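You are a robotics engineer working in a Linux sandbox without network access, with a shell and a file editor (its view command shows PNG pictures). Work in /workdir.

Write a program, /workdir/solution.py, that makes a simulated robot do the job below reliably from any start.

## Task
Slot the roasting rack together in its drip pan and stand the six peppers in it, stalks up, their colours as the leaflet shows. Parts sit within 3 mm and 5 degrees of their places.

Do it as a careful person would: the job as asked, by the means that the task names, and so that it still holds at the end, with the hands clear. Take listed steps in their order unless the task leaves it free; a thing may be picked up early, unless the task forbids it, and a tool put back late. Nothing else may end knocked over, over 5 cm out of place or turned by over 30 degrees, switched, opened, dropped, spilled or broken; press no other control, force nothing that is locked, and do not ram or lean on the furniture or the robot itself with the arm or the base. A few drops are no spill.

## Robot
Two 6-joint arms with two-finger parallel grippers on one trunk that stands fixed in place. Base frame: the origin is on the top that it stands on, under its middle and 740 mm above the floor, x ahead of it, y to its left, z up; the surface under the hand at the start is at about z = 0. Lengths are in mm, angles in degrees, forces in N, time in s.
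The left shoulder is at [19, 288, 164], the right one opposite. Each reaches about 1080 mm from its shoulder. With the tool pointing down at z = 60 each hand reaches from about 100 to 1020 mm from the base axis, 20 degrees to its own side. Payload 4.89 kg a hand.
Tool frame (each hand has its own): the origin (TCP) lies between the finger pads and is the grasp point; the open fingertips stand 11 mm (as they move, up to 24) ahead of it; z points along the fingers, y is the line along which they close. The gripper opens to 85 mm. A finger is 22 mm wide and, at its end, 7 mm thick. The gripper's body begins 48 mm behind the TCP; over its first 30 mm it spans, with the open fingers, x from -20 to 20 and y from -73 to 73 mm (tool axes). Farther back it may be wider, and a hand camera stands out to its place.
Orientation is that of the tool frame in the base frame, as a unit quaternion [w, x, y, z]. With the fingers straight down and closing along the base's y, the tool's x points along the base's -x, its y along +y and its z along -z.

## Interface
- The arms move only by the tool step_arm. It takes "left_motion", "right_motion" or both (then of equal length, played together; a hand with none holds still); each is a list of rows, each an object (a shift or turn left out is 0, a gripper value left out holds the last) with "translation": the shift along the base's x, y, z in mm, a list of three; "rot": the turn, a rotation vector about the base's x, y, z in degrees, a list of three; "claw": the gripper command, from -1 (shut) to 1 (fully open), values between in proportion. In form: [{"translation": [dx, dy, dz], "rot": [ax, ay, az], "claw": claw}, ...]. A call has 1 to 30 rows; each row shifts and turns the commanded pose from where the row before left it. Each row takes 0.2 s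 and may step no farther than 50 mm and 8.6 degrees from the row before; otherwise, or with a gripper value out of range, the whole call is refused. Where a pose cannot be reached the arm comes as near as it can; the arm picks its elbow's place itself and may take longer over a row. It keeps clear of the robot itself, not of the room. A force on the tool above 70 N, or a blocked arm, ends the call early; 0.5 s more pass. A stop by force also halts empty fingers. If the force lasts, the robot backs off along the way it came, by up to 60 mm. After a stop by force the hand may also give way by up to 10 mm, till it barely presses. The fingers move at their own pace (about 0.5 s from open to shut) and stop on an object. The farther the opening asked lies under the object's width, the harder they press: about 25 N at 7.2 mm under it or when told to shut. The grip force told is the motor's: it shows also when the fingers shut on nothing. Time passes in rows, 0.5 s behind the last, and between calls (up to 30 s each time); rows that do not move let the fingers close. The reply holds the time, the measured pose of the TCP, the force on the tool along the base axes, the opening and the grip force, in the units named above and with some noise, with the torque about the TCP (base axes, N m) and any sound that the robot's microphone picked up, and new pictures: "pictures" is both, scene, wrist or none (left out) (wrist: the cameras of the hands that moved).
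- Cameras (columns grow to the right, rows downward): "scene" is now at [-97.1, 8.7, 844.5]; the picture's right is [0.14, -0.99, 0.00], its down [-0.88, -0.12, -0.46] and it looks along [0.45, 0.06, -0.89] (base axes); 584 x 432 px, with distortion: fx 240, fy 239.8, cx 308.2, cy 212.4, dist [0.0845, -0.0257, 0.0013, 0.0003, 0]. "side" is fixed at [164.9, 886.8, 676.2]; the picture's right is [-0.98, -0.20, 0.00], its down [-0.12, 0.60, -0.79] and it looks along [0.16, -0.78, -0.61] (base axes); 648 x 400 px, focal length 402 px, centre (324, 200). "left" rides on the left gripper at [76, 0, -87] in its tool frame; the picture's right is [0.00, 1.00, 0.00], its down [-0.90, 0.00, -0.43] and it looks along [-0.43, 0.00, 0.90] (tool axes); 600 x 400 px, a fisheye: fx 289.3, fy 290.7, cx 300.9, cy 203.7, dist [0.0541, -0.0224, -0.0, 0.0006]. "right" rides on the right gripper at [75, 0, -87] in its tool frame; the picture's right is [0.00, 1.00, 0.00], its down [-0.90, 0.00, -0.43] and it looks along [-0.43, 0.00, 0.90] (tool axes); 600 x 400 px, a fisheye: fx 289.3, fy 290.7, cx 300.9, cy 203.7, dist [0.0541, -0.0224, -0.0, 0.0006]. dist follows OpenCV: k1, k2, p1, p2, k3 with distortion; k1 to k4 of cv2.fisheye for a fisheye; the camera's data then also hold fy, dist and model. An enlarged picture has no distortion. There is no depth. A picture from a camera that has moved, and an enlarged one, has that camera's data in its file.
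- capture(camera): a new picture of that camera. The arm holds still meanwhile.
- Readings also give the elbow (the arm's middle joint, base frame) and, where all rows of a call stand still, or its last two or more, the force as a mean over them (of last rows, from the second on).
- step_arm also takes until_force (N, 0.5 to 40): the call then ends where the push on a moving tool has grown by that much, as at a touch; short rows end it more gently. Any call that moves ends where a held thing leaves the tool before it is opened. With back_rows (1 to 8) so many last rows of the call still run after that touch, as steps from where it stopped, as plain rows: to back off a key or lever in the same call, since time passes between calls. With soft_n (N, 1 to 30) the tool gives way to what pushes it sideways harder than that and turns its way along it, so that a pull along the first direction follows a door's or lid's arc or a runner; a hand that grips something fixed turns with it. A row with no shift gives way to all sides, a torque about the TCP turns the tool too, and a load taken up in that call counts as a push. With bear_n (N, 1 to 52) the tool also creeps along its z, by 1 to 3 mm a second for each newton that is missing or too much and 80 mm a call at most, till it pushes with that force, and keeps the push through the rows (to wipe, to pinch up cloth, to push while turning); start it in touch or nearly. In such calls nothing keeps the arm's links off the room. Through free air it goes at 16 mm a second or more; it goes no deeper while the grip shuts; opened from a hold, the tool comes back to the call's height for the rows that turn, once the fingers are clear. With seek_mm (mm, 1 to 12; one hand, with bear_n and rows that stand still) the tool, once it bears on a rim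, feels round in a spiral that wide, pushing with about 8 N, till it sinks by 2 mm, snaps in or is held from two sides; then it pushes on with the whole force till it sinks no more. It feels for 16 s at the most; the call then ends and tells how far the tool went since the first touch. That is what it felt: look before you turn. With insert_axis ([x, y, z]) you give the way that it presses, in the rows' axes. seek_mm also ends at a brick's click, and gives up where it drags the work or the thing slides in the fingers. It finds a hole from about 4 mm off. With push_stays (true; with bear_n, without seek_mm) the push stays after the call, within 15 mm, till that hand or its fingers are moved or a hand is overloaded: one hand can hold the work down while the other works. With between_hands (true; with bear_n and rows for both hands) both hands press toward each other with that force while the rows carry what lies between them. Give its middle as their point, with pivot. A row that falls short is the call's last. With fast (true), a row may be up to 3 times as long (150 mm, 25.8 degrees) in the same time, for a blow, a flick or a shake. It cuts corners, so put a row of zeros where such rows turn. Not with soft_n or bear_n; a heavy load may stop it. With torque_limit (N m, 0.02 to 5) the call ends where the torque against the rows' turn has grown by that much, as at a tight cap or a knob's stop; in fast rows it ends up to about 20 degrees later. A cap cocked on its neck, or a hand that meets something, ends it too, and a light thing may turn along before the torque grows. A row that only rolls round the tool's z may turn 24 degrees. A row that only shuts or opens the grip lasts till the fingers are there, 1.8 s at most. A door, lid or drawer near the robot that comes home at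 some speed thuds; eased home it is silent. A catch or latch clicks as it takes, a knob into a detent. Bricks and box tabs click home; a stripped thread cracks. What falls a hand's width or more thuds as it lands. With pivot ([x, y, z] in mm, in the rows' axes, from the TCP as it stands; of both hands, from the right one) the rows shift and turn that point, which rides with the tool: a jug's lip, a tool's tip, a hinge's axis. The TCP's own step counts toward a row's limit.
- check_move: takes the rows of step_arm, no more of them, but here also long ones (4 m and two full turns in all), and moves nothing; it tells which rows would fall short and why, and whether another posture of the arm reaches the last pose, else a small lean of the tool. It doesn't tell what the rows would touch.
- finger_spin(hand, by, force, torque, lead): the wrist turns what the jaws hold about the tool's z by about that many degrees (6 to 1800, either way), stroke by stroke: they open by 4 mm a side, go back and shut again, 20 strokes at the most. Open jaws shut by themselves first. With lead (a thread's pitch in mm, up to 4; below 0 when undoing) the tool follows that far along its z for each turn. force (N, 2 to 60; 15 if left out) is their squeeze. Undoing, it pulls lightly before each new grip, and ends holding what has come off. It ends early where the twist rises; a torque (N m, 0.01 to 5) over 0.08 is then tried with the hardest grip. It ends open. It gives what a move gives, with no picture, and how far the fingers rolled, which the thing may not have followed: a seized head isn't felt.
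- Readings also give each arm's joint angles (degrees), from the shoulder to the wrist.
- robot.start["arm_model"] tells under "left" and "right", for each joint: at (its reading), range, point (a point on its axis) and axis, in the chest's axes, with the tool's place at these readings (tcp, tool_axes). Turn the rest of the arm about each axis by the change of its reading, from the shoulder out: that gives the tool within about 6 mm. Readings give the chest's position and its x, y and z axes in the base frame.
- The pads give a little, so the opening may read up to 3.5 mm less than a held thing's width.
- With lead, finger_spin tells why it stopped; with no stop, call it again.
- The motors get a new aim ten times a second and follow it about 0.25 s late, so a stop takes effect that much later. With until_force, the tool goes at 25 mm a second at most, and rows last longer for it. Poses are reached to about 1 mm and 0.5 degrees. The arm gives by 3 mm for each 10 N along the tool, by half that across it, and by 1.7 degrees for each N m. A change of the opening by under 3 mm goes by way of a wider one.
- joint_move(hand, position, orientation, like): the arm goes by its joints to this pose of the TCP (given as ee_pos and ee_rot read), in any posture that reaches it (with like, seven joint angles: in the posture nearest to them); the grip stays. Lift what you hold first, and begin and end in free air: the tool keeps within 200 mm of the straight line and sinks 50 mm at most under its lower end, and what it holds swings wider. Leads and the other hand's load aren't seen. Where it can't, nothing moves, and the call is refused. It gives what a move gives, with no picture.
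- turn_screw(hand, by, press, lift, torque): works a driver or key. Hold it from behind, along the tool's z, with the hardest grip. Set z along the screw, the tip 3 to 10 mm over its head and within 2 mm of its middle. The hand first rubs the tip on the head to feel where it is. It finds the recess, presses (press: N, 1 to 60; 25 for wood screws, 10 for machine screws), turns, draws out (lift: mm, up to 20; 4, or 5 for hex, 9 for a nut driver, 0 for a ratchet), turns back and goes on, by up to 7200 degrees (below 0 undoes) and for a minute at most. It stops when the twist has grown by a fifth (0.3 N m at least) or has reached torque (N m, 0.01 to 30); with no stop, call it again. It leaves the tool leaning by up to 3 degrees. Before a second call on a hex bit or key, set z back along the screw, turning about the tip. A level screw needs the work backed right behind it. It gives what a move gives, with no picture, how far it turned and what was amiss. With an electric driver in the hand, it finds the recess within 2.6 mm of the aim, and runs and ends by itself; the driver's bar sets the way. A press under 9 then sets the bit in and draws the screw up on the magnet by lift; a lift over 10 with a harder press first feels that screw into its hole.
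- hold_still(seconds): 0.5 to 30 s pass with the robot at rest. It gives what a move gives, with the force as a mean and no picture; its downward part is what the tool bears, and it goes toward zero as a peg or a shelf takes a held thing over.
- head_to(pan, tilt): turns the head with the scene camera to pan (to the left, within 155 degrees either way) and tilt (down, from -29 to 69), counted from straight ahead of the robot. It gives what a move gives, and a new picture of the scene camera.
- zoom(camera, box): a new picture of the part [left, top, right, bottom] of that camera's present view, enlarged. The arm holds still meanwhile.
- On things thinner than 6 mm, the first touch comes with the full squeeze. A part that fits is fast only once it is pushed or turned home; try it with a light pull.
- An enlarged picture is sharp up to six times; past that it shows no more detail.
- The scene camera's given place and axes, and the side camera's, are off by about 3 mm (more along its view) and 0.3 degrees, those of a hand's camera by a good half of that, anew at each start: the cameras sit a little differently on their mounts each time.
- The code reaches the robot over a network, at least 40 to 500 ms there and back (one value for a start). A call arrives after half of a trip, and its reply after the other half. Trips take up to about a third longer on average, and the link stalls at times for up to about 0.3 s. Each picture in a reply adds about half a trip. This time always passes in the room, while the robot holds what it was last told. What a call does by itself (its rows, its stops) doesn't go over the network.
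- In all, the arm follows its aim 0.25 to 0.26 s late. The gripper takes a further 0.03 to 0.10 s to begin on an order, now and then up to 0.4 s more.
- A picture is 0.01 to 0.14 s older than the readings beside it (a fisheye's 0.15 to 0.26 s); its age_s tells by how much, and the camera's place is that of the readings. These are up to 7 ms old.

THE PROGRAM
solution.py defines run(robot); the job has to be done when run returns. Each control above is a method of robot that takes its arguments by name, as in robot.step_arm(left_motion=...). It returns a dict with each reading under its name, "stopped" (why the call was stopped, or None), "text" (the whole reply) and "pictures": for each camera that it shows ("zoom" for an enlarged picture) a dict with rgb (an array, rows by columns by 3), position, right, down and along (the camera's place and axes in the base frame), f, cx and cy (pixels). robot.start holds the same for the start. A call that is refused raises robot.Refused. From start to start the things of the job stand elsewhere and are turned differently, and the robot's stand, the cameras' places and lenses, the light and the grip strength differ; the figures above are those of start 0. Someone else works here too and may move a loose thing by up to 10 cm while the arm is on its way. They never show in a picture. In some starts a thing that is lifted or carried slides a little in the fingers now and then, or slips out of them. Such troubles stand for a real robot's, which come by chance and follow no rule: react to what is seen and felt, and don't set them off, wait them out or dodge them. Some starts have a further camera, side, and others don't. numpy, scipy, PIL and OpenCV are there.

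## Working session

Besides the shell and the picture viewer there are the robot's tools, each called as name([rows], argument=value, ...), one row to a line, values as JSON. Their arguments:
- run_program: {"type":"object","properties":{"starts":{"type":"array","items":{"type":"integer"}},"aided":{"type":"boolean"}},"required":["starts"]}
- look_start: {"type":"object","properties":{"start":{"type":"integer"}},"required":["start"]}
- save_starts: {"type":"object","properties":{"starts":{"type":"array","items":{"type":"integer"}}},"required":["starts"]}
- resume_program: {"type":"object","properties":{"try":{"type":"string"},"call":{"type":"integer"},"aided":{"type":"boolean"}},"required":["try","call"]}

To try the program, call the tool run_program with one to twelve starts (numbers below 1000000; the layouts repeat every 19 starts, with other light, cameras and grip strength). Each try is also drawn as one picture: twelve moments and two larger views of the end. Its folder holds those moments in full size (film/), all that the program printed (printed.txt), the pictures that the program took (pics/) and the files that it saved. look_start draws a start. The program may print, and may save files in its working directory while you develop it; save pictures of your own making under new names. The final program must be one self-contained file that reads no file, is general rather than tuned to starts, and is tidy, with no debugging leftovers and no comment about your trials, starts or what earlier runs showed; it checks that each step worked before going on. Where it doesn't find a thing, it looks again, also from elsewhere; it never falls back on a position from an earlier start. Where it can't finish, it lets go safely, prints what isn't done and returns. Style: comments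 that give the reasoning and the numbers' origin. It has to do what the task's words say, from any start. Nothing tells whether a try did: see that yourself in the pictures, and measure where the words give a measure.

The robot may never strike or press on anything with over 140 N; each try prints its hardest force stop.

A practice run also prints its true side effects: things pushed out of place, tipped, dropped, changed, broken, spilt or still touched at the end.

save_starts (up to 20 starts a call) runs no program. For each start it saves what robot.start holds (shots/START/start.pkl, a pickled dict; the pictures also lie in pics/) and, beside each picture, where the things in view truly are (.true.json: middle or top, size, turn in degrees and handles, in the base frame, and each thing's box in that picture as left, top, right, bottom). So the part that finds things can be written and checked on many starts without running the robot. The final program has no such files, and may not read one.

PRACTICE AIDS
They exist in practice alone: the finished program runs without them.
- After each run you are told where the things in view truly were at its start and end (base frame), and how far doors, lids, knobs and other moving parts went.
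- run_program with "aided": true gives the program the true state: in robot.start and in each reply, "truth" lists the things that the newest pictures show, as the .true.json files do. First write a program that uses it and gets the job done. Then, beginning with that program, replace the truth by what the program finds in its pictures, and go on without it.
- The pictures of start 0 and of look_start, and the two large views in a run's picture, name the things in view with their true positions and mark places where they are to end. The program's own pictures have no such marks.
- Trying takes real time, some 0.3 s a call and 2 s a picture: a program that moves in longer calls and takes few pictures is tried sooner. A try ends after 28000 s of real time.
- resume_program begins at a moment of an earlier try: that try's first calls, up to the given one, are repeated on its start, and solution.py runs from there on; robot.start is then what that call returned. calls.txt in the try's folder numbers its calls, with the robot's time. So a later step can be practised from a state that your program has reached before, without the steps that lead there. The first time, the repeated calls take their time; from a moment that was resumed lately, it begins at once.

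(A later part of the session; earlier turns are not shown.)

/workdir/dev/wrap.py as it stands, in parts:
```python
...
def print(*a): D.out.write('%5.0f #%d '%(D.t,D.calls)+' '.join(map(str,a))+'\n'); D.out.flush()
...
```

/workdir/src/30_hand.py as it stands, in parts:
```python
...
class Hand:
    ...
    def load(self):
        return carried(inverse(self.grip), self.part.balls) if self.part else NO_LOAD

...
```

run_program(starts=[0,2], aided=true)

```text
start 0: the program ran to its end; ended at 2015 s after 725 calls; force stops 0; side effects: none; picture: runs/016_start0/film.png
truly, at the start (base frame, mm): drip pan middle [341.0, 107.0, 13.0], turned -89.0 degrees; rack end middle [340.0, -60.0, 51.0], turned 0.0 degrees; rack rail middle [228.0, 405.0, 26.0], turned -94.0 degrees; rack end middle [340.0, -107.0, 51.0], turned 0.0 degrees; rack rail middle [276.0, 401.0, 26.0], turned -94.0 degrees; holed plate middle [378.0, 395.0, 24.0], turned -94.0 degrees; red pepper middle [398.0, -223.0, 24.0], turned -4.0 degrees; yellow pepper middle [282.0, -170.0, 24.0], turned 4.0 degrees; green pepper middle [282.0, -276.0, 24.0], turned 3.0 degrees; green pepper middle [398.0, -170.0, 24.0], turned -175.0 degrees; yellow pepper middle [398.0, -276.0, 24.0], turned 178.0 degrees; red pepper middle [282.0, -223.0, 24.0], turned 174.0 degrees; roasting rack leaflet middle [611.0, 139.0, 133.0], turned -90.0 degrees; blue dish cloth middle [331.0, -422.0, 19.0]; pepper board middle [340.0, -175.0, 12.0], turned -90.0 degrees
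truly, at the end (base frame, mm): drip pan middle [341.0, 107.0, 13.0], turned -89.0 degrees; rack end middle [342.0, 12.0, 46.0], turned 1.0 degrees; rack rail middle [226.0, 403.0, 26.0], turned -94.0 degrees; rack end middle [339.0, 202.0, 46.0], turned 1.0 degrees; rack rail middle [273.0, 399.0, 26.0], turned -94.0 degrees; holed plate middle [375.0, 393.0, 24.0], turned -94.0 degrees; red pepper middle [398.0, -223.0, 24.0], turned -11.0 degrees; yellow pepper middle [282.0, -170.0, 24.0], turned -1.0 degrees; green pepper middle [282.0, -276.0, 24.0], turned -1.0 degrees; green pepper middle [398.0, -170.0, 24.0], turned -169.0 degrees; yellow pepper middle [398.0, -276.0, 24.0], turned -177.0 degrees; red pepper middle [282.0, -223.0, 24.0], turned 178.0 degrees

start 2: the program ran to its end; ended at 1729 s after 639 calls; force stops 0; side effects: none; picture: runs/016_start2/film.png
truly, at the start (base frame, mm): drip pan middle [295.0, 162.0, 13.0], turned -96.0 degrees; rack end middle [290.0, -10.0, 51.0], turned 0.0 degrees; rack rail middle [188.0, 464.0, 26.0], turned -94.0 degrees; rack end middle [290.0, -57.0, 51.0], turned 0.0 degrees; rack rail middle [235.0, 461.0, 26.0], turned -94.0 degrees; holed plate middle [337.0, 455.0, 24.0], turned -94.0 degrees; red pepper middle [348.0, -173.0, 24.0], turned -4.0 degrees; yellow pepper middle [232.0, -120.0, 24.0], turned 4.0 degrees; green pepper middle [232.0, -226.0, 24.0], turned 3.0 degrees; green pepper middle [348.0, -120.0, 24.0], turned -175.0 degrees; yellow pepper middle [348.0, -226.0, 24.0], turned 178.0 degrees; red pepper middle [232.0, -173.0, 24.0], turned 174.0 degrees; roasting rack leaflet middle [548.0, 223.0, 133.0], turned -90.0 degrees; rack board middle [287.0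, 458.0, 11.0], turned -94.0 degrees; blue dish cloth middle [281.0, -372.0, 19.0]
truly, at the end (base frame, mm): drip pan middle [295.0, 162.0, 13.0], turned -96.0 degrees; rack end middle [305.0, 257.0, 46.0], turned -6.0 degrees; rack rail middle [191.0, 463.0, 26.0], turned -94.0 degrees; rack end middle [285.0, 68.0, 46.0], turned -6.0 degrees; rack rail middle [218.0, 460.0, 19.0], turned -94.0 degrees; holed plate middle [343.0, 454.0, 24.0], turned -93.0 degrees; red pepper middle [348.0, -173.0, 24.0], turned -4.0 degrees; yellow pepper middle [232.0, -120.0, 24.0], turned 4.0 degrees; green pepper middle [232.0, -226.0, 24.0], turned 3.0 degrees; green pepper middle [348.0, -120.0, 24.0], turned -175.0 degrees; yellow pepper middle [348.0, -226.0, 24.0], turned 178.0 degrees; red pepper middle [232.0, -173.0, 24.0], turned 174.0 degrees
```

```bash
cd /workdir && cut -c1-190 runs/016_start0/log.txt | head -120
```

```text
    7 #5   found leaflet s0.58 n396 at [612.0 134.4 133.0]
    7 #5   found pan s0.80 n400 !!err[-1.9 -2.3 -0.5] yaw-0.4 lean0.0/0
   19 #9   colours ['green', 'yellow', 'red', 'red', 'yellow', 'green']
  108 #44   calibrated 5 [5, 5] err[-0.7 -0.9 -0.5] yaw-0.5 lean0.0/0
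  148 #59   found plate s0.71 n1620 err[-0.8 -1.1  0.4] yaw-0.1 lean0.3/0
  148 #59   found end s0.69 n355 err[-0.5 -1.1 -0.3] yaw-0.2 lean0.4/0
  148 #59   found end s0.69 n387 err[-0.3 -1.0 -0.3] yaw-0.3 lean0.1/0
  148 #59   found rail s0.60 n479 err[-0.6  0.4 -0.3] yaw-0.0 lean1.6/0
  148 #59   found rail s0.51 n537 err[-0.0 -0.3 -0.3] yaw-0.0 lean0.6/0
  148 #59   found red pepper s0.75 n177 err[-1.4 -0.9 -1.5] yaw-0.3 lean82.9/83
  148 #59   found yellow pepper s0.70 n171 err[-0.4 -1.1 -1.5] yaw-0.8 lean83.8/83
  148 #59   found green pepper s0.63 n167 !!err[-1.4 -1.0 -2.1] yaw-0.2 lean83.6/83
  148 #59   found red pepper s0.74 n176 !!err[-1.2 -1.9 -2.2] yaw-0.8 lean84.0/83
  148 #59   found yellow pepper s0.61 n172 !!err[-2.4 -1.6 -2.0] yaw-0.3 lean84.1/83
  148 #59   found green pepper s0.60 n198 !!err[-1.5 -1.4 -1.8] yaw-0.2 lean83.2/83
  148 #59   board rack board err[ 0.1 -1.3  0.5] yaw0.0 lean0.0/0
  148 #59   board pepper board err[-1.3 -0.7 -0.5] yaw-0.2 lean0.0/0
  148 #59  take end left cost 0 at [339.7 -61.0  50.7] tip [ 0.0  0.0 38.4] dir [  0.0   0.0 -10.0]  cpu 50
  186 #63      fit75 take end s0.71 n244 moved[-0.3  0.8 -0.1] err[-0.6 -0.2 -0.5] yaw-0.3 lean0.0/0
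  199 #71    gripped w=4.1
  202 #72  insert left end
  212 #78      fit76 follow_pan pan s0.66 n259 moved[0.3 0.1 0.0] err[-0.4 -0.8 -0.5] yaw-0.5 lean0.0/0
  212 #78      fit78 measure end s0.60 n272 moved[ 0.8 -0.2 -1.4] err[-0.2 -0.6 -0.4] yaw0.3 lean0.3/0
  212 #78      fit79 measure end s0.59 n271 moved[ 5.5 -0.1 -2.0] err[-0.2 -0.6 -0.4] yaw0.3 lean0.4/0
  212 #78      fit80 measure end s0.60 n272 moved[-3.8 -0.2 -2.0] err[-0.2 -0.6 -0.4] yaw0.2 lean0.3/0
  212 #78      fit81 measure end s0.24 n262 moved[-2.3 -0.1 -7.2] !!err[-12.4  -0.6  -4.0] yaw0.5 lean21.7/0
  212 #78      fit82 measure end s0.22 n286 moved[-8.3 -0.2 -3.7] err[-0.3 -0.6 -0.4] yaw0.2 lean23.0/0
  212 #78      fit83 measure end s0.36 n268 moved[ 8.9 -0.1 -1.9] !!err[-16.8  -0.6  -0.4] yaw0.4 lean0.6/0
  212 #78      fit84 measure end s0.36 n268 moved[-0.2 -0.1 -1.8] !!err[-16.6  -0.7  -0.2] yaw0.4 lean0.4/0
  212 #78      fit85 measure end s0.21 n245 moved[ 0.3 -0.2 -4.5] !!err[-29.9  -0.8  -1.4] yaw0.6 lean24.7/0
  212 #78      fit86 measure end s0.20 n287 moved[-5.0 -0.2  3.5] !!err[-17.0  -0.7   6.8] yaw0.3 lean18.7/0
  212 #78      fit87 measure end s0.32 n265 moved[-2.8 -0.1 -2.1] !!err[11.5 -0.5 -0.5] yaw0.4 lean0.5/0
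  212 #78      fit88 measure end s0.33 n259 moved[-7.3 -0.1 -2.3] !!err[16.3 -0.4 -0.6] yaw0.4 lean0.4/0
  212 #78      fit89 measure end s0.21 n221 moved[ 5.0 -0.0 -1.5] !!err[14.9 -0.4  1.8] yaw0.6 lean27.4/0
  212 #78      fit90 measure end s0.13 n253 moved[-10.5  -0.2  -0.8] !!err[17.6 -0.5  2.6] yaw0.2 lean22.2/0
  212 #78      fit91 measure end s0.36 n267 moved[ 9.3 -0.1 -1.2] !!err[-16.7  -0.6  -0.3] yaw0.4 lean0.5/0
  212 #78      fit92 measure end s0.33 n259 moved[-7.6 -0.1 -1.7] !!err[16.3 -0.4 -0.6] yaw0.5 lean0.5/0
  228 #85      touch f4 short 17.3 [-1.5, 0.2, -0.3]
  229 #88      fit93 follow_pan pan s0.66 n224 moved[0.1 0.2 0.0] err[-0.4 -0.7 -0.5] yaw-0.5 lean0.0/0
  229 #88      fit95 measure end s0.60 n253 moved[-0.3 -0.0  0.6] err[-0.4 -0.5 -0.9] yaw-0.4 lean0.2/0
  229 #88      fit96 measure end s0.60 n253 moved[4.8 0.0 0.3] err[-0.4 -0.5 -0.9] yaw-0.4 lean0.3/0
  229 #88      fit97 measure end s0.60 n253 moved[-5.3 -0.1 -0.2] err[-0.4 -0.5 -0.9] yaw-0.5 lean0.2/0
  229 #88      fit98 measure end s0.22 n231 moved[ 5.6 -0.0 -8.7] !!err[-4.4 -0.6 -8.3] yaw-0.6 lean24.9/0
  229 #88      fit99 measure end s0.22 n268 moved[-5.2 -0.2 -1.3] !!err[ 4.3 -0.5  0.1] yaw-0.3 lean23.9/0
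  229 #88      fit100 measure end s0.40 n254 moved[8.6 0.1 0.7] !!err[-16.6  -0.7  -0.5] yaw-0.5 lean0.3/0
  229 #88      fit101 measure end s0.40 n254 moved[-1.5 -0.1  0.3] !!err[-16.6  -0.7  -0.5] yaw-0.5 lean0.2/0
  229 #88      fit102 measure end s0.26 n233 moved[  5.1  -0.1 -15.3] !!err[-24.9  -0.9 -15.0] yaw-0.5 lean19.4/0
  229 #88      fit103 measure end s0.24 n272 moved[-2.0 -0.1 -3.3] !!err[-12.5  -0.7  -2.0] yaw-0.4 lean19.8/0
  229 #88      fit104 measure end s0.34 n248 moved[ 1.4 -0.0  0.4] !!err[16.2 -0.4 -0.6] yaw-0.4 lean0.3/0
  229 #88      fit105 measure end s0.34 n248 moved[-8.6 -0.2 -0.1] !!err[16.2 -0.4 -0.7] yaw-0.5 lean0.2/0
  229 #88      fit106 measure end s0.25 n222 moved[-0.8 -0.1 -6.4] !!err[ 9.2 -0.5 -5.9] yaw-0.5 lean23.3/0
  229 #88      fit107 measure end s0.14 n238 moved[-3.5 -0.1  9.4] !!err[26.0 -0.2 10.9] yaw-0.3 lean27.8/0
  229 #88      fit108 measure end s0.32 n258 moved[1.8 0.0 1.1] !!err[-23.4  -0.8  -0.6] yaw-0.4 lean0.2/0
  229 #88      fit109 measure end s0.34 n248 moved[-8.6 -0.2  0.7] !!err[16.2 -0.4 -0.6] yaw-0.4 lean0.2/0
  239 #89      touch f8 short 2.1 [0.2, 0.4, 0.5]
  240 #92      fit110 follow_pan pan s0.61 n236 moved[0.0 0.2 0.0] err[-0.5 -0.7 -0.5] yaw-0.5 lean0.0/0
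  240 #92      fit112 measure end s0.64 n235 moved[ 0.1 -0.1 -0.6] err[-0.1 -0.7 -0.5] yaw-0.5 lean0.1/0
  240 #92    lower True height -0.5 w=4.1
  248 #98      fit113 follow_pan pan s0.66 n278 moved[0.1 0.1 0.0] err[-0.4 -0.7 -0.5] yaw-0.5 lean0.0/0
  248 #98      fit115 sits end s0.67 n285 moved[ 0.6 -0.1 -0.5] err[-0.0 -0.8 -0.5] yaw-0.6 lean0.0/0
  248 #98  ==> accept end True
  254 #99  take end left cost 0 at [ 339.5 -108.1   50.7] tip [ 0.0  0.0 38.4] dir [  0.0   0.0 -10.0]  cpu 64
  258 #103      fit116 take end s0.73 n244 moved[ 0.0  0.6 -0.2] err[-0.5 -0.5 -0.5] yaw-0.3 lean0.2/0
  267 #108    gripped w=4.2
  270 #109  insert left end
  284 #115      fit117 follow_pan pan s0.59 n387 moved[-0.8  0.1  0.0] err[-1.2 -0.6 -0.5] yaw-0.5 lean0.0/0
  284 #115      fit119 measure end s0.56 n269 moved[ 0.8 -0.3 -2.0] err[-0.1 -0.6 -0.6] yaw-0.5 lean0.1/0
  284 #115      fit120 measure end s0.56 n269 moved[ 5.5 -0.2 -2.6] err[-0.1 -0.6 -0.6] yaw-0.5 lean0.1/0
  284 #115      fit121 measure end s0.56 n272 moved[-3.9 -0.3 -2.6] err[-0.2 -0.7 -0.6] yaw-0.6 lean0.2/0
  284 #115      fit122 measure end s0.26 n257 moved[-5.6 -0.3 -8.6] !!err[-15.6  -0.8  -4.9] yaw-0.4 lean22.7/0
  284 #115      fit123 measure end s0.24 n266 moved[-2.5 -0.2  4.6] !!err[ 5.6 -0.5  8.3] yaw-0.3 lean24.3/0
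  284 #115      fit124 measure end s0.37 n270 moved[ 9.4 -0.1 -2.6] !!err[-16.3  -0.7  -0.7] yaw-0.3 lean0.2/0
  284 #115      fit125 measure end s0.37 n272 moved[ 0.1 -0.2 -2.6] !!err[-16.2  -0.7  -0.6] yaw-0.4 lean0.1/0
  284 #115      fit126 measure end s0.19 n244 moved[-6.6 -0.3  2.8] !!err[-36.7  -0.9   6.5] yaw-0.4 lean29.6/0
  284 #115      fit127 measure end s0.24 n294 moved[-1.8 -0.2  1.2] !!err[-13.7  -0.7   4.8] yaw-0.2 lean32.1/0
  284 #115      fit128 measure end s0.33 n266 moved[-3.1 -0.2 -2.8] !!err[11.3 -0.4 -0.8] yaw-0.3 lean0.4/0
  284 #115      fit129 measure end s0.22 n245 moved[-1.6 -0.2  6.4] !!err[22.1 -0.3  8.4] yaw-0.3 lean11.3/0
  284 #115      fit130 measure end s0.22 n224 moved[ 5.1 -0.1 -3.0] !!err[15.0 -0.4  0.7] yaw-0.4 lean27.3/0
  284 #115      fit131 measure end s0.13 n241 moved[-0.7 -0.2 -1.5] !!err[27.5 -0.2  2.3] yaw-0.4 lean22.5/0
  284 #115      fit132 measure end s0.36 n270 moved[ 9.7 -0.1 -2.0] !!err[-16.3  -0.7  -0.7] yaw-0.4 lean0.2/0
  284 #115      fit133 measure end s0.32 n260 moved[-6.3 -0.3 -2.1] !!err[17.7 -0.4 -0.6] yaw-0.4 lean0.1/0
  299 #119      touch f4 short 21.5 [-0.1, 0.6, -1.1]
  300 #122      fit134 follow_pan pan s0.57 n239 moved[-0.6  0.2  0.0] err[-1.3 -0.5 -0.5] yaw-0.5 lean0.0/0
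  300 #122      fit136 measure end s0.60 n250 moved[-0.1 -0.2 -0.2] err[ 0.1 -0.8 -1.1] yaw-0.5 lean0.1/0
  304 #123      touch f8 short 13.7 [-0.1, 0.2, -0.5]
  305 #126      fit137 follow_pan pan s0.57 n232 moved[-0.3  0.2  0.0] err[-1.3 -0.5 -0.5] yaw-0.5 lean0.0/0
  305 #126      fit139 measure end s0.63 n254 moved[-0.3 -0.0  0.7] err[-0.6 -0.9 -1.2] yaw-0.6 lean3.9/4
  305 #126    lower False height 11.8 w=4.2
  320 #134      touch f4 short 1.9 [0.0, -0.1, -0.9]
  322 #137      fit140 follow_pan pan s0.63 n206 moved[-0.2  0.2  0.0] err[-1.3 -0.4 -0.5] yaw-0.5 lean0.0/0
  322 #137      fit142 measure end s0.72 n242 moved[-0.0 -0.1 -0.0] err[-0.1  0.1 -1.0] yaw-0.6 lean0.3/0
  322 #137    lower True height -1.0 w=4.2
  330 #143      fit143 follow_pan pan s0.60 n367 moved[0.0 0.1 0.0] err[-1.2 -0.5 -0.5] yaw-0.5 lean0.0/0
  330 #143      fit145 sits end s0.75 n286 moved[-0.0 -0.3 -1.0] err[-0.1 -0.9 -1.0] yaw-0.6 lean0.1/0
  330 #143  ==> accept end True
  336 #144  take rail right cost 0 at [275.4 401.4  25.7] tip [0.0 0.0 7.4] dir [  0.0   0.0 -10.0]  cpu 78
  345 #149      fit146 take rail s0.78 n162 moved[-0.6  0.0 -0.0] err[-1.2  0.4 -0.3] yaw-0.0 lean1.6/0
  358 #156 Setback: the right hand did not close on the rail.
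  368 #162   locate rail
  403 #174      fit155 locate rail s0.75 n389 moved[-1.3  0.2 -0.4] err[-1.5 -0.4 -0.7] yaw-0.0 lean3.6/0
  450 #185      fit182 locate rail s0.79 n361 moved[ 0.6 -0.2 -0.2] err[-0.7 -0.6 -1.0] yaw-0.1 lean0.5/0
  450 #185   board rack board err[ 1.1 -0.5  0.5] yaw-0.1 lean0.0/0
  450 #185   board pepper board at [ 338.7 -175.7   11.5]
  450 #185   located rail True err[-0.7 -0.6 -1.0] yaw-0.1 lean0.5/0
  458 #186  take rail right cost 0 at [274.3 401.4  25.0] tip [0.0 0.0 7.4] dir [  0.0   0.0 -10.0]  cpu 103
  469 #191      fit193 take rail s0.81 n162 moved[-0.5 -0.8 -0.0] err[-1.2 -1.4 -1.1] yaw-0.0 lean0.6/0
  480 #197 Setback: the right hand did not close on the rail.
  491 #203   locate rail
  524 #214      fit202 locate rail s0.74 n417 moved[-1.1  0.9  0.1] err[-0.4 -0.5 -1.0] yaw-0.1 lean0.3/0
  570 #225      fit227 locate rail s0.79 n367 moved[ 1.1 -0.2 -0.3] err[-0.3 -0.5 -1.0] yaw-0.1 lean0.5/0
  570 #225   board rack board err[ 0.5 -0.5  0.5] yaw-0.2 lean0.0/0
  570 #225   board pepper board at [ 338.7 -175.7   11.5]
  570 #225   located rail True err[-0.3 -0.5 -1.0] yaw-0.1 lean0.5/0
  579 #226  take rail right cost 0 at [272.7 401.5  25.0] tip [0.0 0.0 7.4] dir [  0.0   0.0 -10.0]  cpu 129
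  589 #231      fit238 take rail s0.81 n162 moved[-0.8 -0.8 -0.0] err[-1.1 -1.3 -1.1] yaw-0.1 lean0.6/0
  603 #239 Setback: the right hand did not close on the rail.
  613 #245   locate rail
  644 #256      fit247 locate rail s0.75 n397 moved[0.2 1.0 0.4] err[-0.9 -0.3 -0.7] yaw-0.1 lean2.5/0
  686 #267      fit273 locate rail s0.79 n367 moved[ 0.6 -0.2 -0.4] err[-0.3 -0.6 -1.2] yaw-0.1 lean0.4/0
  686 #267   board rack board err[ 0.4 -0.8  0.5] yaw-0.2 lean0.0/0
```

```bash
cd /workdir && grep -v "measure.* s0\.[0-4]" runs/016_start2/log.txt | cut -c1-170 | awk '!(/measure/ && $2==p){print} {p=(/measure/?$2:"")}' | head -90; python3 - <<'E'
import pickle
L=pickle.load(open('/workdir/runs/016_start0/log.pkl','rb'))
for m in L['moves']:
    if 63<m[0]<158: print(m[0],m[1],m[2][0],*m[3:8],(m[8] or '')[:110])
E
```

```text
    7 #5   found leaflet s0.52 n370 at [550.7 222.9 133.0]
    7 #5   found pan s0.77 n368 err[-0.9  0.8 -0.5] yaw0.1 lean0.0/0
   18 #9   colours ['green', 'yellow', 'red', 'red', 'yellow', 'green']
   96 #43   calibrated 5 [5, 5] err[ 0.7  0.4 -0.5] yaw0.0 lean0.0/0
  132 #57   found plate s0.83 n1058 err[-0.4 -0.1 -0.3] yaw0.3 lean0.3/0
  132 #57   found end s0.70 n413 err[ 0.5  0.2 -0.3] yaw0.0 lean0.5/0
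  132 #57   found end s0.67 n491 err[ 0.7 -0.2 -0.2] yaw-0.0 lean0.6/0
  132 #57   found rail s0.57 n587 err[ 0.2  0.6 -0.4] yaw0.4 lean0.6/0
  132 #57   found rail s0.55 n593 err[-0.6  0.4 -0.4] yaw0.2 lean1.1/0
  132 #57   found red pepper s0.79 n163 !!err[ 0.3 -0.2 -2.5] yaw-0.2 lean83.4/83
  132 #57   found yellow pepper s0.67 n166 err[-1.2  0.2 -2.1] yaw0.0 lean84.4/83
  132 #57   found green pepper s0.72 n170 err[ 0.3 -0.6 -2.0] yaw-0.6 lean83.7/83
  132 #57   found red pepper s0.73 n182 err[-0.1  0.2 -1.6] yaw0.2 lean83.2/83
  132 #57   found yellow pepper s0.57 n213 err[ 0.2  0.0 -1.3] yaw-0.2 lean83.4/83
  132 #57   found green pepper s0.58 n159 err[ 0.6  0.5 -2.0] yaw-0.3 lean83.1/83
  132 #57   board rack board err[-0.3 -0.0  0.5] yaw0.4 lean0.0/0
  132 #57   board pepper board err[ 0.2  0.8 -0.5] yaw0.1 lean0.0/0
  168 #58  take end right cost 0 at [290.7 -10.2  50.8] tip [ 0.0  0.0 38.4] dir [  0.0   0.0 -10.0]  cpu 52
  177 #63      fit76 take end s0.65 n244 moved[ 0.7  0.2 -0.2] err[ 1.4 -0.1 -0.5] yaw0.1 lean0.4/0
  184 #67    gripped w=4.0
  186 #68  insert right end
  198 #74      fit77 follow_pan pan s0.55 n257 moved[0.2 0.1 0.0] err[ 0.8  0.4 -0.5] yaw0.1 lean0.0/0
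  198 #74      fit79 measure end s0.56 n271 moved[-1.1  0.0 -1.4] err[ 0.9 -0.3 -0.3] yaw-0.1 lean0.4/0
  216 #80      touch f4 short 3.6 [0.5, -0.3, 0.2]
  218 #83      fit94 follow_pan pan s0.59 n215 moved[0.3 0.0 0.0] err[ 1.1  0.4 -0.5] yaw0.1 lean0.0/0
  218 #83      fit96 measure end s0.58 n246 moved[ 0.2 -0.0  0.0] err[ 1.2 -0.3 -0.3] yaw0.0 lean0.2/0
  218 #83    lower True height -0.3 w=4.0
  227 #89      fit111 follow_pan pan s0.61 n283 moved[0.1 0.2 0.0] err[ 1.0  0.6 -0.5] yaw0.1 lean0.0/0
  227 #89      fit113 sits end s0.68 n288 moved[ 0.5  0.1 -0.3] err[ 1.2  0.0 -0.3] yaw0.0 lean0.1/0
  227 #89  ==> accept end True
  236 #91  take end left cost 0 at [290.5 -56.8  50.7] tip [ 0.0  0.0 38.4] dir [  0.0   0.0 -10.0]  cpu 66
  243 #95      fit114 take end s0.75 n244 moved[-0.1 -0.3 -0.3] err[ 0.4 -0.1 -0.6] yaw0.1 lean0.1/0
  254 #103    gripped w=4.2
  256 #104  insert left end
  266 #110      fit115 follow_pan pan s0.61 n459 moved[-0.4 -0.8  0.0] err[ 0.4 -0.3 -0.5] yaw-0.0 lean0.0/0
  266 #110      fit117 measure end s0.64 n270 moved[ 0.2 -0.0 -0.7] err[ 1.1 -0.2 -0.3] yaw0.1 lean0.5/0
  279 #117      touch f4 short 1.8 [0.6, -0.3, 0.4]
  280 #120      fit118 follow_pan pan s0.67 n228 moved[-0.3 -0.3  0.0] err[ 0.4 -0.1 -0.5] yaw0.0 lean0.0/0
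  280 #120      fit120 measure end s0.68 n235 moved[-0.1 -0.0  0.2] err[ 0.3 -0.4 -0.6] yaw0.1 lean0.1/0
  280 #120    lower True height -0.6 w=4.2
  287 #126      fit121 follow_pan pan s0.63 n485 moved[-0.1 -0.2  0.0] err[ 0.5 -0.0 -0.5] yaw-0.0 lean0.0/0
  287 #126      fit123 sits end s0.70 n286 moved[-0.3  0.0 -0.5] err[ 0.3 -0.4 -0.5] yaw0.1 lean0.1/0
  287 #126  ==> accept end True
  296 #127  take rail right cost 0 at [235.2 461.6  25.6] tip [0.0 0.0 7.4] dir [  0.0   0.0 -10.0]  cpu 74
  302 #131      fit124 take rail s0.82 n164 moved[ 1.2 -0.9 -0.1] err[ 1.4 -0.4 -0.5] yaw0.3 lean0.7/0
  311 #136 Setback: the right hand did not close on the rail.
  314 #138   locate rail
  345 #151      fit133 locate rail s0.76 n380 moved[-1.3  1.1 -0.2] err[ 0.1  0.7 -0.7] yaw0.4 lean2.1/0
  389 #162      fit160 locate rail s0.79 n365 moved[ 0.1  0.0 -0.5] err[ 0.3  0.8 -1.4] yaw0.4 lean0.4/0
  389 #162   board rack board err[-0.3 -0.0  0.5] yaw0.4 lean0.0/0
  389 #162   board pepper board at [ 290.2 -124.2   11.5]
  389 #162   located rail True err[ 0.3  0.8 -1.4] yaw0.4 lean0.4/0
  401 #163  take rail right cost 0 at [235.3 461.8  24.6] tip [0.0 0.0 7.4] dir [  0.0   0.0 -10.0]  cpu 102
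  411 #168      fit171 take rail s0.82 n162 moved[ 0.7 -0.4 -0.1] err[ 1.1  0.3 -1.5] yaw0.3 lean0.2/0
  420 #173 Setback: the right hand did not close on the rail.
  423 #175   locate rail
  460 #188      fit180 locate rail s0.77 n379 moved[-0.8  0.4  0.6] err[ 0.2  0.7 -0.9] yaw0.4 lean1.5/0
  504 #199      fit207 locate rail s0.79 n367 moved[ 0.0 -0.1 -0.2] err[ 0.4  0.6 -1.3] yaw0.4 lean0.2/0
  504 #199   board rack board err[-0.3 -0.0  0.5] yaw0.4 lean0.0/0
  504 #199   board pepper board at [ 290.2 -124.2   11.5]
  504 #199   located rail True err[ 0.4  0.6 -1.3] yaw0.4 lean0.2/0
  515 #200  take rail right cost 0 at [235.4 461.6  24.7] tip [0.0 0.0 7.4] dir [  0.0   0.0 -10.0]  cpu 134
  526 #205      fit218 take rail s0.82 n162 moved[ 1.0  0.1 -0.1] err[ 1.4  0.8 -1.4] yaw0.3 lean0.3/0
  536 #212 Setback: the right hand did not close on the rail.
  539 #214   locate rail
  572 #227      fit227 locate rail s0.75 n378 moved[-1.6 -0.2  0.7] err[-1.2  0.5 -0.7] yaw0.4 lean3.9/0
  614 #238      fit254 locate rail s0.79 n367 moved[ 0.8  0.2 -0.7] err[-0.4  0.7 -1.4] yaw0.4 lean0.1/0
  614 #238   board rack board err[-1.3 -0.0  0.5] yaw0.4 lean0.0/0
  614 #238   board pepper board at [ 290.2 -124.2   11.5]
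  614 #238   located rail True err[-0.4  0.7 -1.4] yaw0.4 lean0.1/0
  623 #239  take rail right cost 0 at [235.6 461.7  24.6] tip [0.0 0.0 7.4] dir [  0.0   0.0 -10.0]  cpu 157
  631 #243      fit265 take rail s0.84 n162 moved[ 1.2  0.1 -0.0] err[ 0.8  0.8 -1.5] yaw0.4 lean0.2/0
  644 #252 Setback: the right hand did not close on the rail.
  647 #254   locate rail
  678 #267      fit274 locate rail s0.77 n381 moved[-0.9 -0.6  0.6] err[-0.1  0.2 -0.9] yaw0.5 lean1.0/0
  721 #278      fit299 locate rail s0.79 n367 moved[-0.0  0.1 -0.4] err[-0.1  0.3 -1.3] yaw0.5 lean0.3/0
  721 #278   board rack board err[-1.3 -0.0  0.5] yaw0.4 lean0.0/0
  721 #278   board pepper board at [ 290.2 -124.2   11.5]
  721 #278   located rail True err[-0.1  0.3 -1.3] yaw0.5 lean0.3/0
  730 #279  take rail right cost 0 at [235.9 461.3  24.7] tip [0.0 0.0 7.4] dir [  0.0   0.0 -10.0]  cpu 181
  739 #283      fit310 take rail s0.84 n162 moved[ 1.3 -0.0 -0.0] err[ 1.2  0.3 -1.4] yaw0.4 lean0.2/0
  751 #292 Setback: the right hand did not close on the rail.
  754 #294   locate rail
  786 #307      fit319 locate rail s0.77 n381 moved[-0.3  0.1  0.5] err[-0.1  0.4 -0.9] yaw0.5 lean0.9/0
  828 #318      fit344 locate rail s0.79 n367 moved[-0.2 -0.0 -0.6] err[-0.4  0.3 -1.5] yaw0.5 lean0.1/0
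  828 #318   board rack board err[-2.3 -0.0  0.5] yaw0.4 lean0.0/0
  828 #318   board pepper board at [ 290.2 -124.2   11.5]
  828 #318   located rail True err[-0.4  0.3 -1.5] yaw0.5 lean0.1/0
  839 #319  take rail right cost 0 at [236.6 461.3  24.5] tip [0.0 0.0 7.4] dir [  0.0   0.0 -10.0]  cpu 206
  848 #323      fit355 take rail s0.84 n164 moved[ 1.3  0.1 -0.0] err[ 0.9  0.4 -1.5] yaw0.4 lean0.3/0
64 188.4 l 2 None [338.5, -60.7, 119.8] 23.5 [-0.2, -0.2, -0.8] 
65 189.6 l 2 None [339.5, -60.3, 119.6] 23.5 [-0.1, -0.5, 0.1] 
66 190.8 l 2 None [339.6, -60.4, 119.7] 23.5 [-0.1, 0.2, 0.2] 
67 191.9 l 2 None [339.5, -60.4, 119.6] 23.5 [-0.5, -0.1, -0.2] 
68 193.1 l 2 None [340.8, -60.2, 119.7] 23.5 [0.6, 0.6, -0.1] 
69 194.2 l 2 None [339.8, -60.2, 120.6] 23.5 [0.9, 0.2, -0.3] 
70 197.6 l 13 8.0 [338.8, -59.2, 71.1] 23.5 [-0.7, 0.7, 0.2] 
71 199.3 l 4 None [338.8, -59.3, 71.3] 4.1 [0.3, -1.3, 0.1] 
72 201.5 l 7 None [338.0, -59.9, 126.8] 4.1 [0.0, 0.5, -1.3] 
73 204.1 l 9 None [339.9, 10.5, 115.4] 4.1 [0.5, -0.1, -1.3] 
74 209.5 r 19 None [367.8, -156.5, 162.2] 85.1 [-0.5, 1.1, -0.2] 
75 210.7 r 2 None [367.8, -156.5, 162.2] 85.1 [-0.5, -0.5, -0.2] 
76 211.8 l 2 None [339.9, 10.5, 115.4] 4.1 [0.1, 0.8, -1.6] 
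79 219.6 l 6 None [339.9, 10.5, 91.5] 4.1 [0.7, -0.1, -0.2] 
80 220.8 l 2 None [339.7, 10.6, 91.2] 4.1 [-0.4, 0.3, -0.6] 
81 222.0 l 2 None [340.2, 11.4, 90.5] 4.1 [-0.4, -0.7, -0.8] 
82 223.1 l 2 None [340.2, 11.3, 90.2] 4.1 [-1.0, 0.0, -0.6] 
83 224.3 l 2 None [340.1, 11.3, 90.9] 4.1 [-0.1, 0.6, -1.3] 
84 225.5 l 2 None [341.3, 11.5, 90.5] 4.1 [-0.5, -0.1, -1.4] 
85 228.2 l 22 4.0 [340.9, 11.7, 81.7] 4.1 [-1.5, 0.2, -0.3] stopped in row 10 (left hand): the force on the tool changed by as much as was asked; the commanded pose now l
86 229.3 l 2 None [340.9, 11.8, 81.3] 4.1 [-0.2, -0.1, -0.5] 
89 238.6 l 15 8.0 [341.1, 11.7, 66.2] 4.1 [0.2, 0.4, 0.5] stopped in row 15 (left hand): the force on the tool changed by as much as was asked; the commanded pose now l
90 239.8 l 2 None [341.1, 11.7, 66.2] 4.1 [0.6, 0.6, -0.4] 
93 242.8 l 4 None [341.1, 11.7, 66.2] 10.0 [0.5, -0.5, 0.3] 
94 244.5 l 4 None [341.1, 11.7, 66.2] 24.1 [-0.5, -0.1, 0.0] 
95 246.4 l 6 None [340.5, 11.4, 115.6] 24.1 [0.4, 0.1, 0.0] 
96 247.6 l 2 None [340.5, 11.3, 115.5] 24.1 [-0.8, 0.4, 0.6] 
99 253.7 r 18 None [362.1, -349.2, 510.0] 85.1 [-0.4, -0.7, 0.9] 
100 256.6 l 9 None [338.5, -107.2, 120.1] 24.1 [-0.5, 0.5, -0.8] 
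101 257.8 l 2 None [338.5, -107.2, 120.2] 24.1 [-0.1, -0.3, 0.2] 
104 259.8 l 2 None [338.5, -106.2, 120.0] 24.1 [0.3, 0.2, 0.7] 
105 261.0 l 2 None [339.7, -107.9, 119.8] 24.1 [0.8, -0.3, 0.5] 
106 262.1 l 2 None [339.5, -106.9, 119.7] 24.1 [0.6, -0.1, 0.3] 
107 265.5 l 13 8.0 [339.1, -107.3, 71.3] 24.1 [-1.1, -0.5, 0.7] 
108 267.4 l 4 None [339.1, -107.2, 71.5] 4.2 [-0.6, -0.3, 0.0] 
109 269.6 l 7 None [338.8, -107.6, 126.0] 4.2 [0.3, -0.4, -1.5] 
110 275.3 l 20 None [340.0, 201.7, 115.8] 4.2 [0.1, -0.4, -1.5] 
111 281.2 r 21 None [354.6, 103.8, 239.7] 85.1 [0.1, 1.0, 0.0] 
112 282.3 r 2 None [354.6, 103.8, 239.7] 85.1 [0.7, -1.0, -0.4] 
113 283.5 l 2 None [340.0, 201.7, 115.8] 4.2 [-0.7, -1.3, -0.7] 
116 293.9 l 6 None [338.3, 201.4, 92.3] 4.2 [-0.7, -0.5, -0.3] 
117 295.0 l 2 None [338.4, 201.4, 92.4] 4.2 [1.0, 0.3, -0.7] 
118 296.1 l 2 None [338.6, 201.4, 91.9] 4.2 [0.3, 1.2, -1.0] 
119 298.6 l 23 4.0 [339.4, 201.7, 84.5] 4.2 [-0.1, 0.6, -1.1] stopped in row 8 (left hand): the force on the tool changed by as much as was asked; the commanded pose now li
120 299.7 l 2 None [339.5, 201.7, 84.5] 4.2 [0.9, 0.4, -2.1] 
123 303.6 l 17 8.0 [338.2, 201.5, 78.8] 4.2 [-0.1, 0.2, -0.5] stopped in row 9 (left hand): the force on the tool changed by as much as was asked; the commanded pose now li
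124 304.8 l 2 None [338.1, 201.6, 78.7] 4.2 [-0.3, 1.4, -0.6] 
127 307.7 l 5 None [339.9, 202.1, 93.2] 4.2 [-0.1, 1.1, -1.0] 
128 309.5 l 5 None [341.7, 202.3, 90.8] 4.2 [0.0, 0.3, -0.8] 
129 310.7 l 2 None [340.9, 202.2, 90.5] 4.2 [-0.2, 0.8, -1.0] 
130 311.8 l 2 None [339.6, 202.2, 90.8] 4.2 [0.3, 0.4, -1.2] 
131 313.0 l 2 None [339.8, 202.2, 91.8] 4.2 [-0.4, 0.4, -0.5] 
132 314.1 l 2 None [340.2, 202.1, 90.8] 4.2 [0.0, -0.3, -0.7] 
133 315.2 l 2 None [340.3, 202.1, 90.5] 4.2 [0.4, -1.0, -2.0] 
134 320.5 l 22 4.0 [340.1, 201.9, 65.9] 4.2 [0.0, -0.1, -0.9] stopped in row 22 (left hand): the force on the tool changed by as much as was asked; the commanded pose now l
135 321.7 l 2 None [340.1, 201.6, 65.9] 4.2 [0.2, 2.9, 0.4] 
138 324.4 l 4 None [340.1, 201.6, 65.9] 10.1 [-0.3, 0.0, -0.2] 
139 326.4 l 4 None [340.1, 201.6, 65.9] 23.8 [-0.2, 0.5, 0.3] 
140 328.3 l 6 None [344.0, 201.5, 115.9] 23.8 [-0.4, -0.8, 0.2] 
141 329.5 l 2 None [344.0, 201.4, 115.8] 23.8 [0.6, -0.1, 0.2] 
144 335.8 l 17 None [362.7, 346.5, 512.4] 85.3 [1.1, -0.5, -0.1] 
145 342.7 r 30 None [277.6, 397.4, 85.8] 24.2 [-0.9, 0.2, -0.2] 
146 344.3 r 4 None [277.1, 398.2, 85.3] 24.2 [0.0, 0.0, -0.2] 
147 345.4 r 2 None [277.1, 398.2, 85.3] 24.2 [-0.5, -0.5, 0.4] 
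150 347.4 r 2 None [276.3, 398.3, 85.1] 24.2 [0.1, 0.0, 0.6] 
151 348.6 r 2 None [276.4, 400.0, 88.1] 24.2 [-0.9, -0.6, 0.3] 
152 349.9 r 2 None [276.4, 401.4, 89.1] 24.2 [-0.2, 0.2, 0.1] 
153 351.0 r 2 None [276.4, 401.3, 88.9] 24.2 [-0.2, 0.0, -0.7] 
154 354.3 r 13 8.0 [275.0, 401.9, 39.7] 24.3 [1.8, -0.1, -0.7] 
155 356.1 r 4 None [275.3, 401.9, 39.9] 20.9 [1.8, -0.5, -0.3] 
156 357.7 r 4 None [274.9, 401.9, 39.7] 23.6 [-0.6, -0.4, -0.3] 
157 359.4 r 5 15.0 [276.7, 402.1, 65.0] 23.6 [0.0, -0.2, -0.1] 
```

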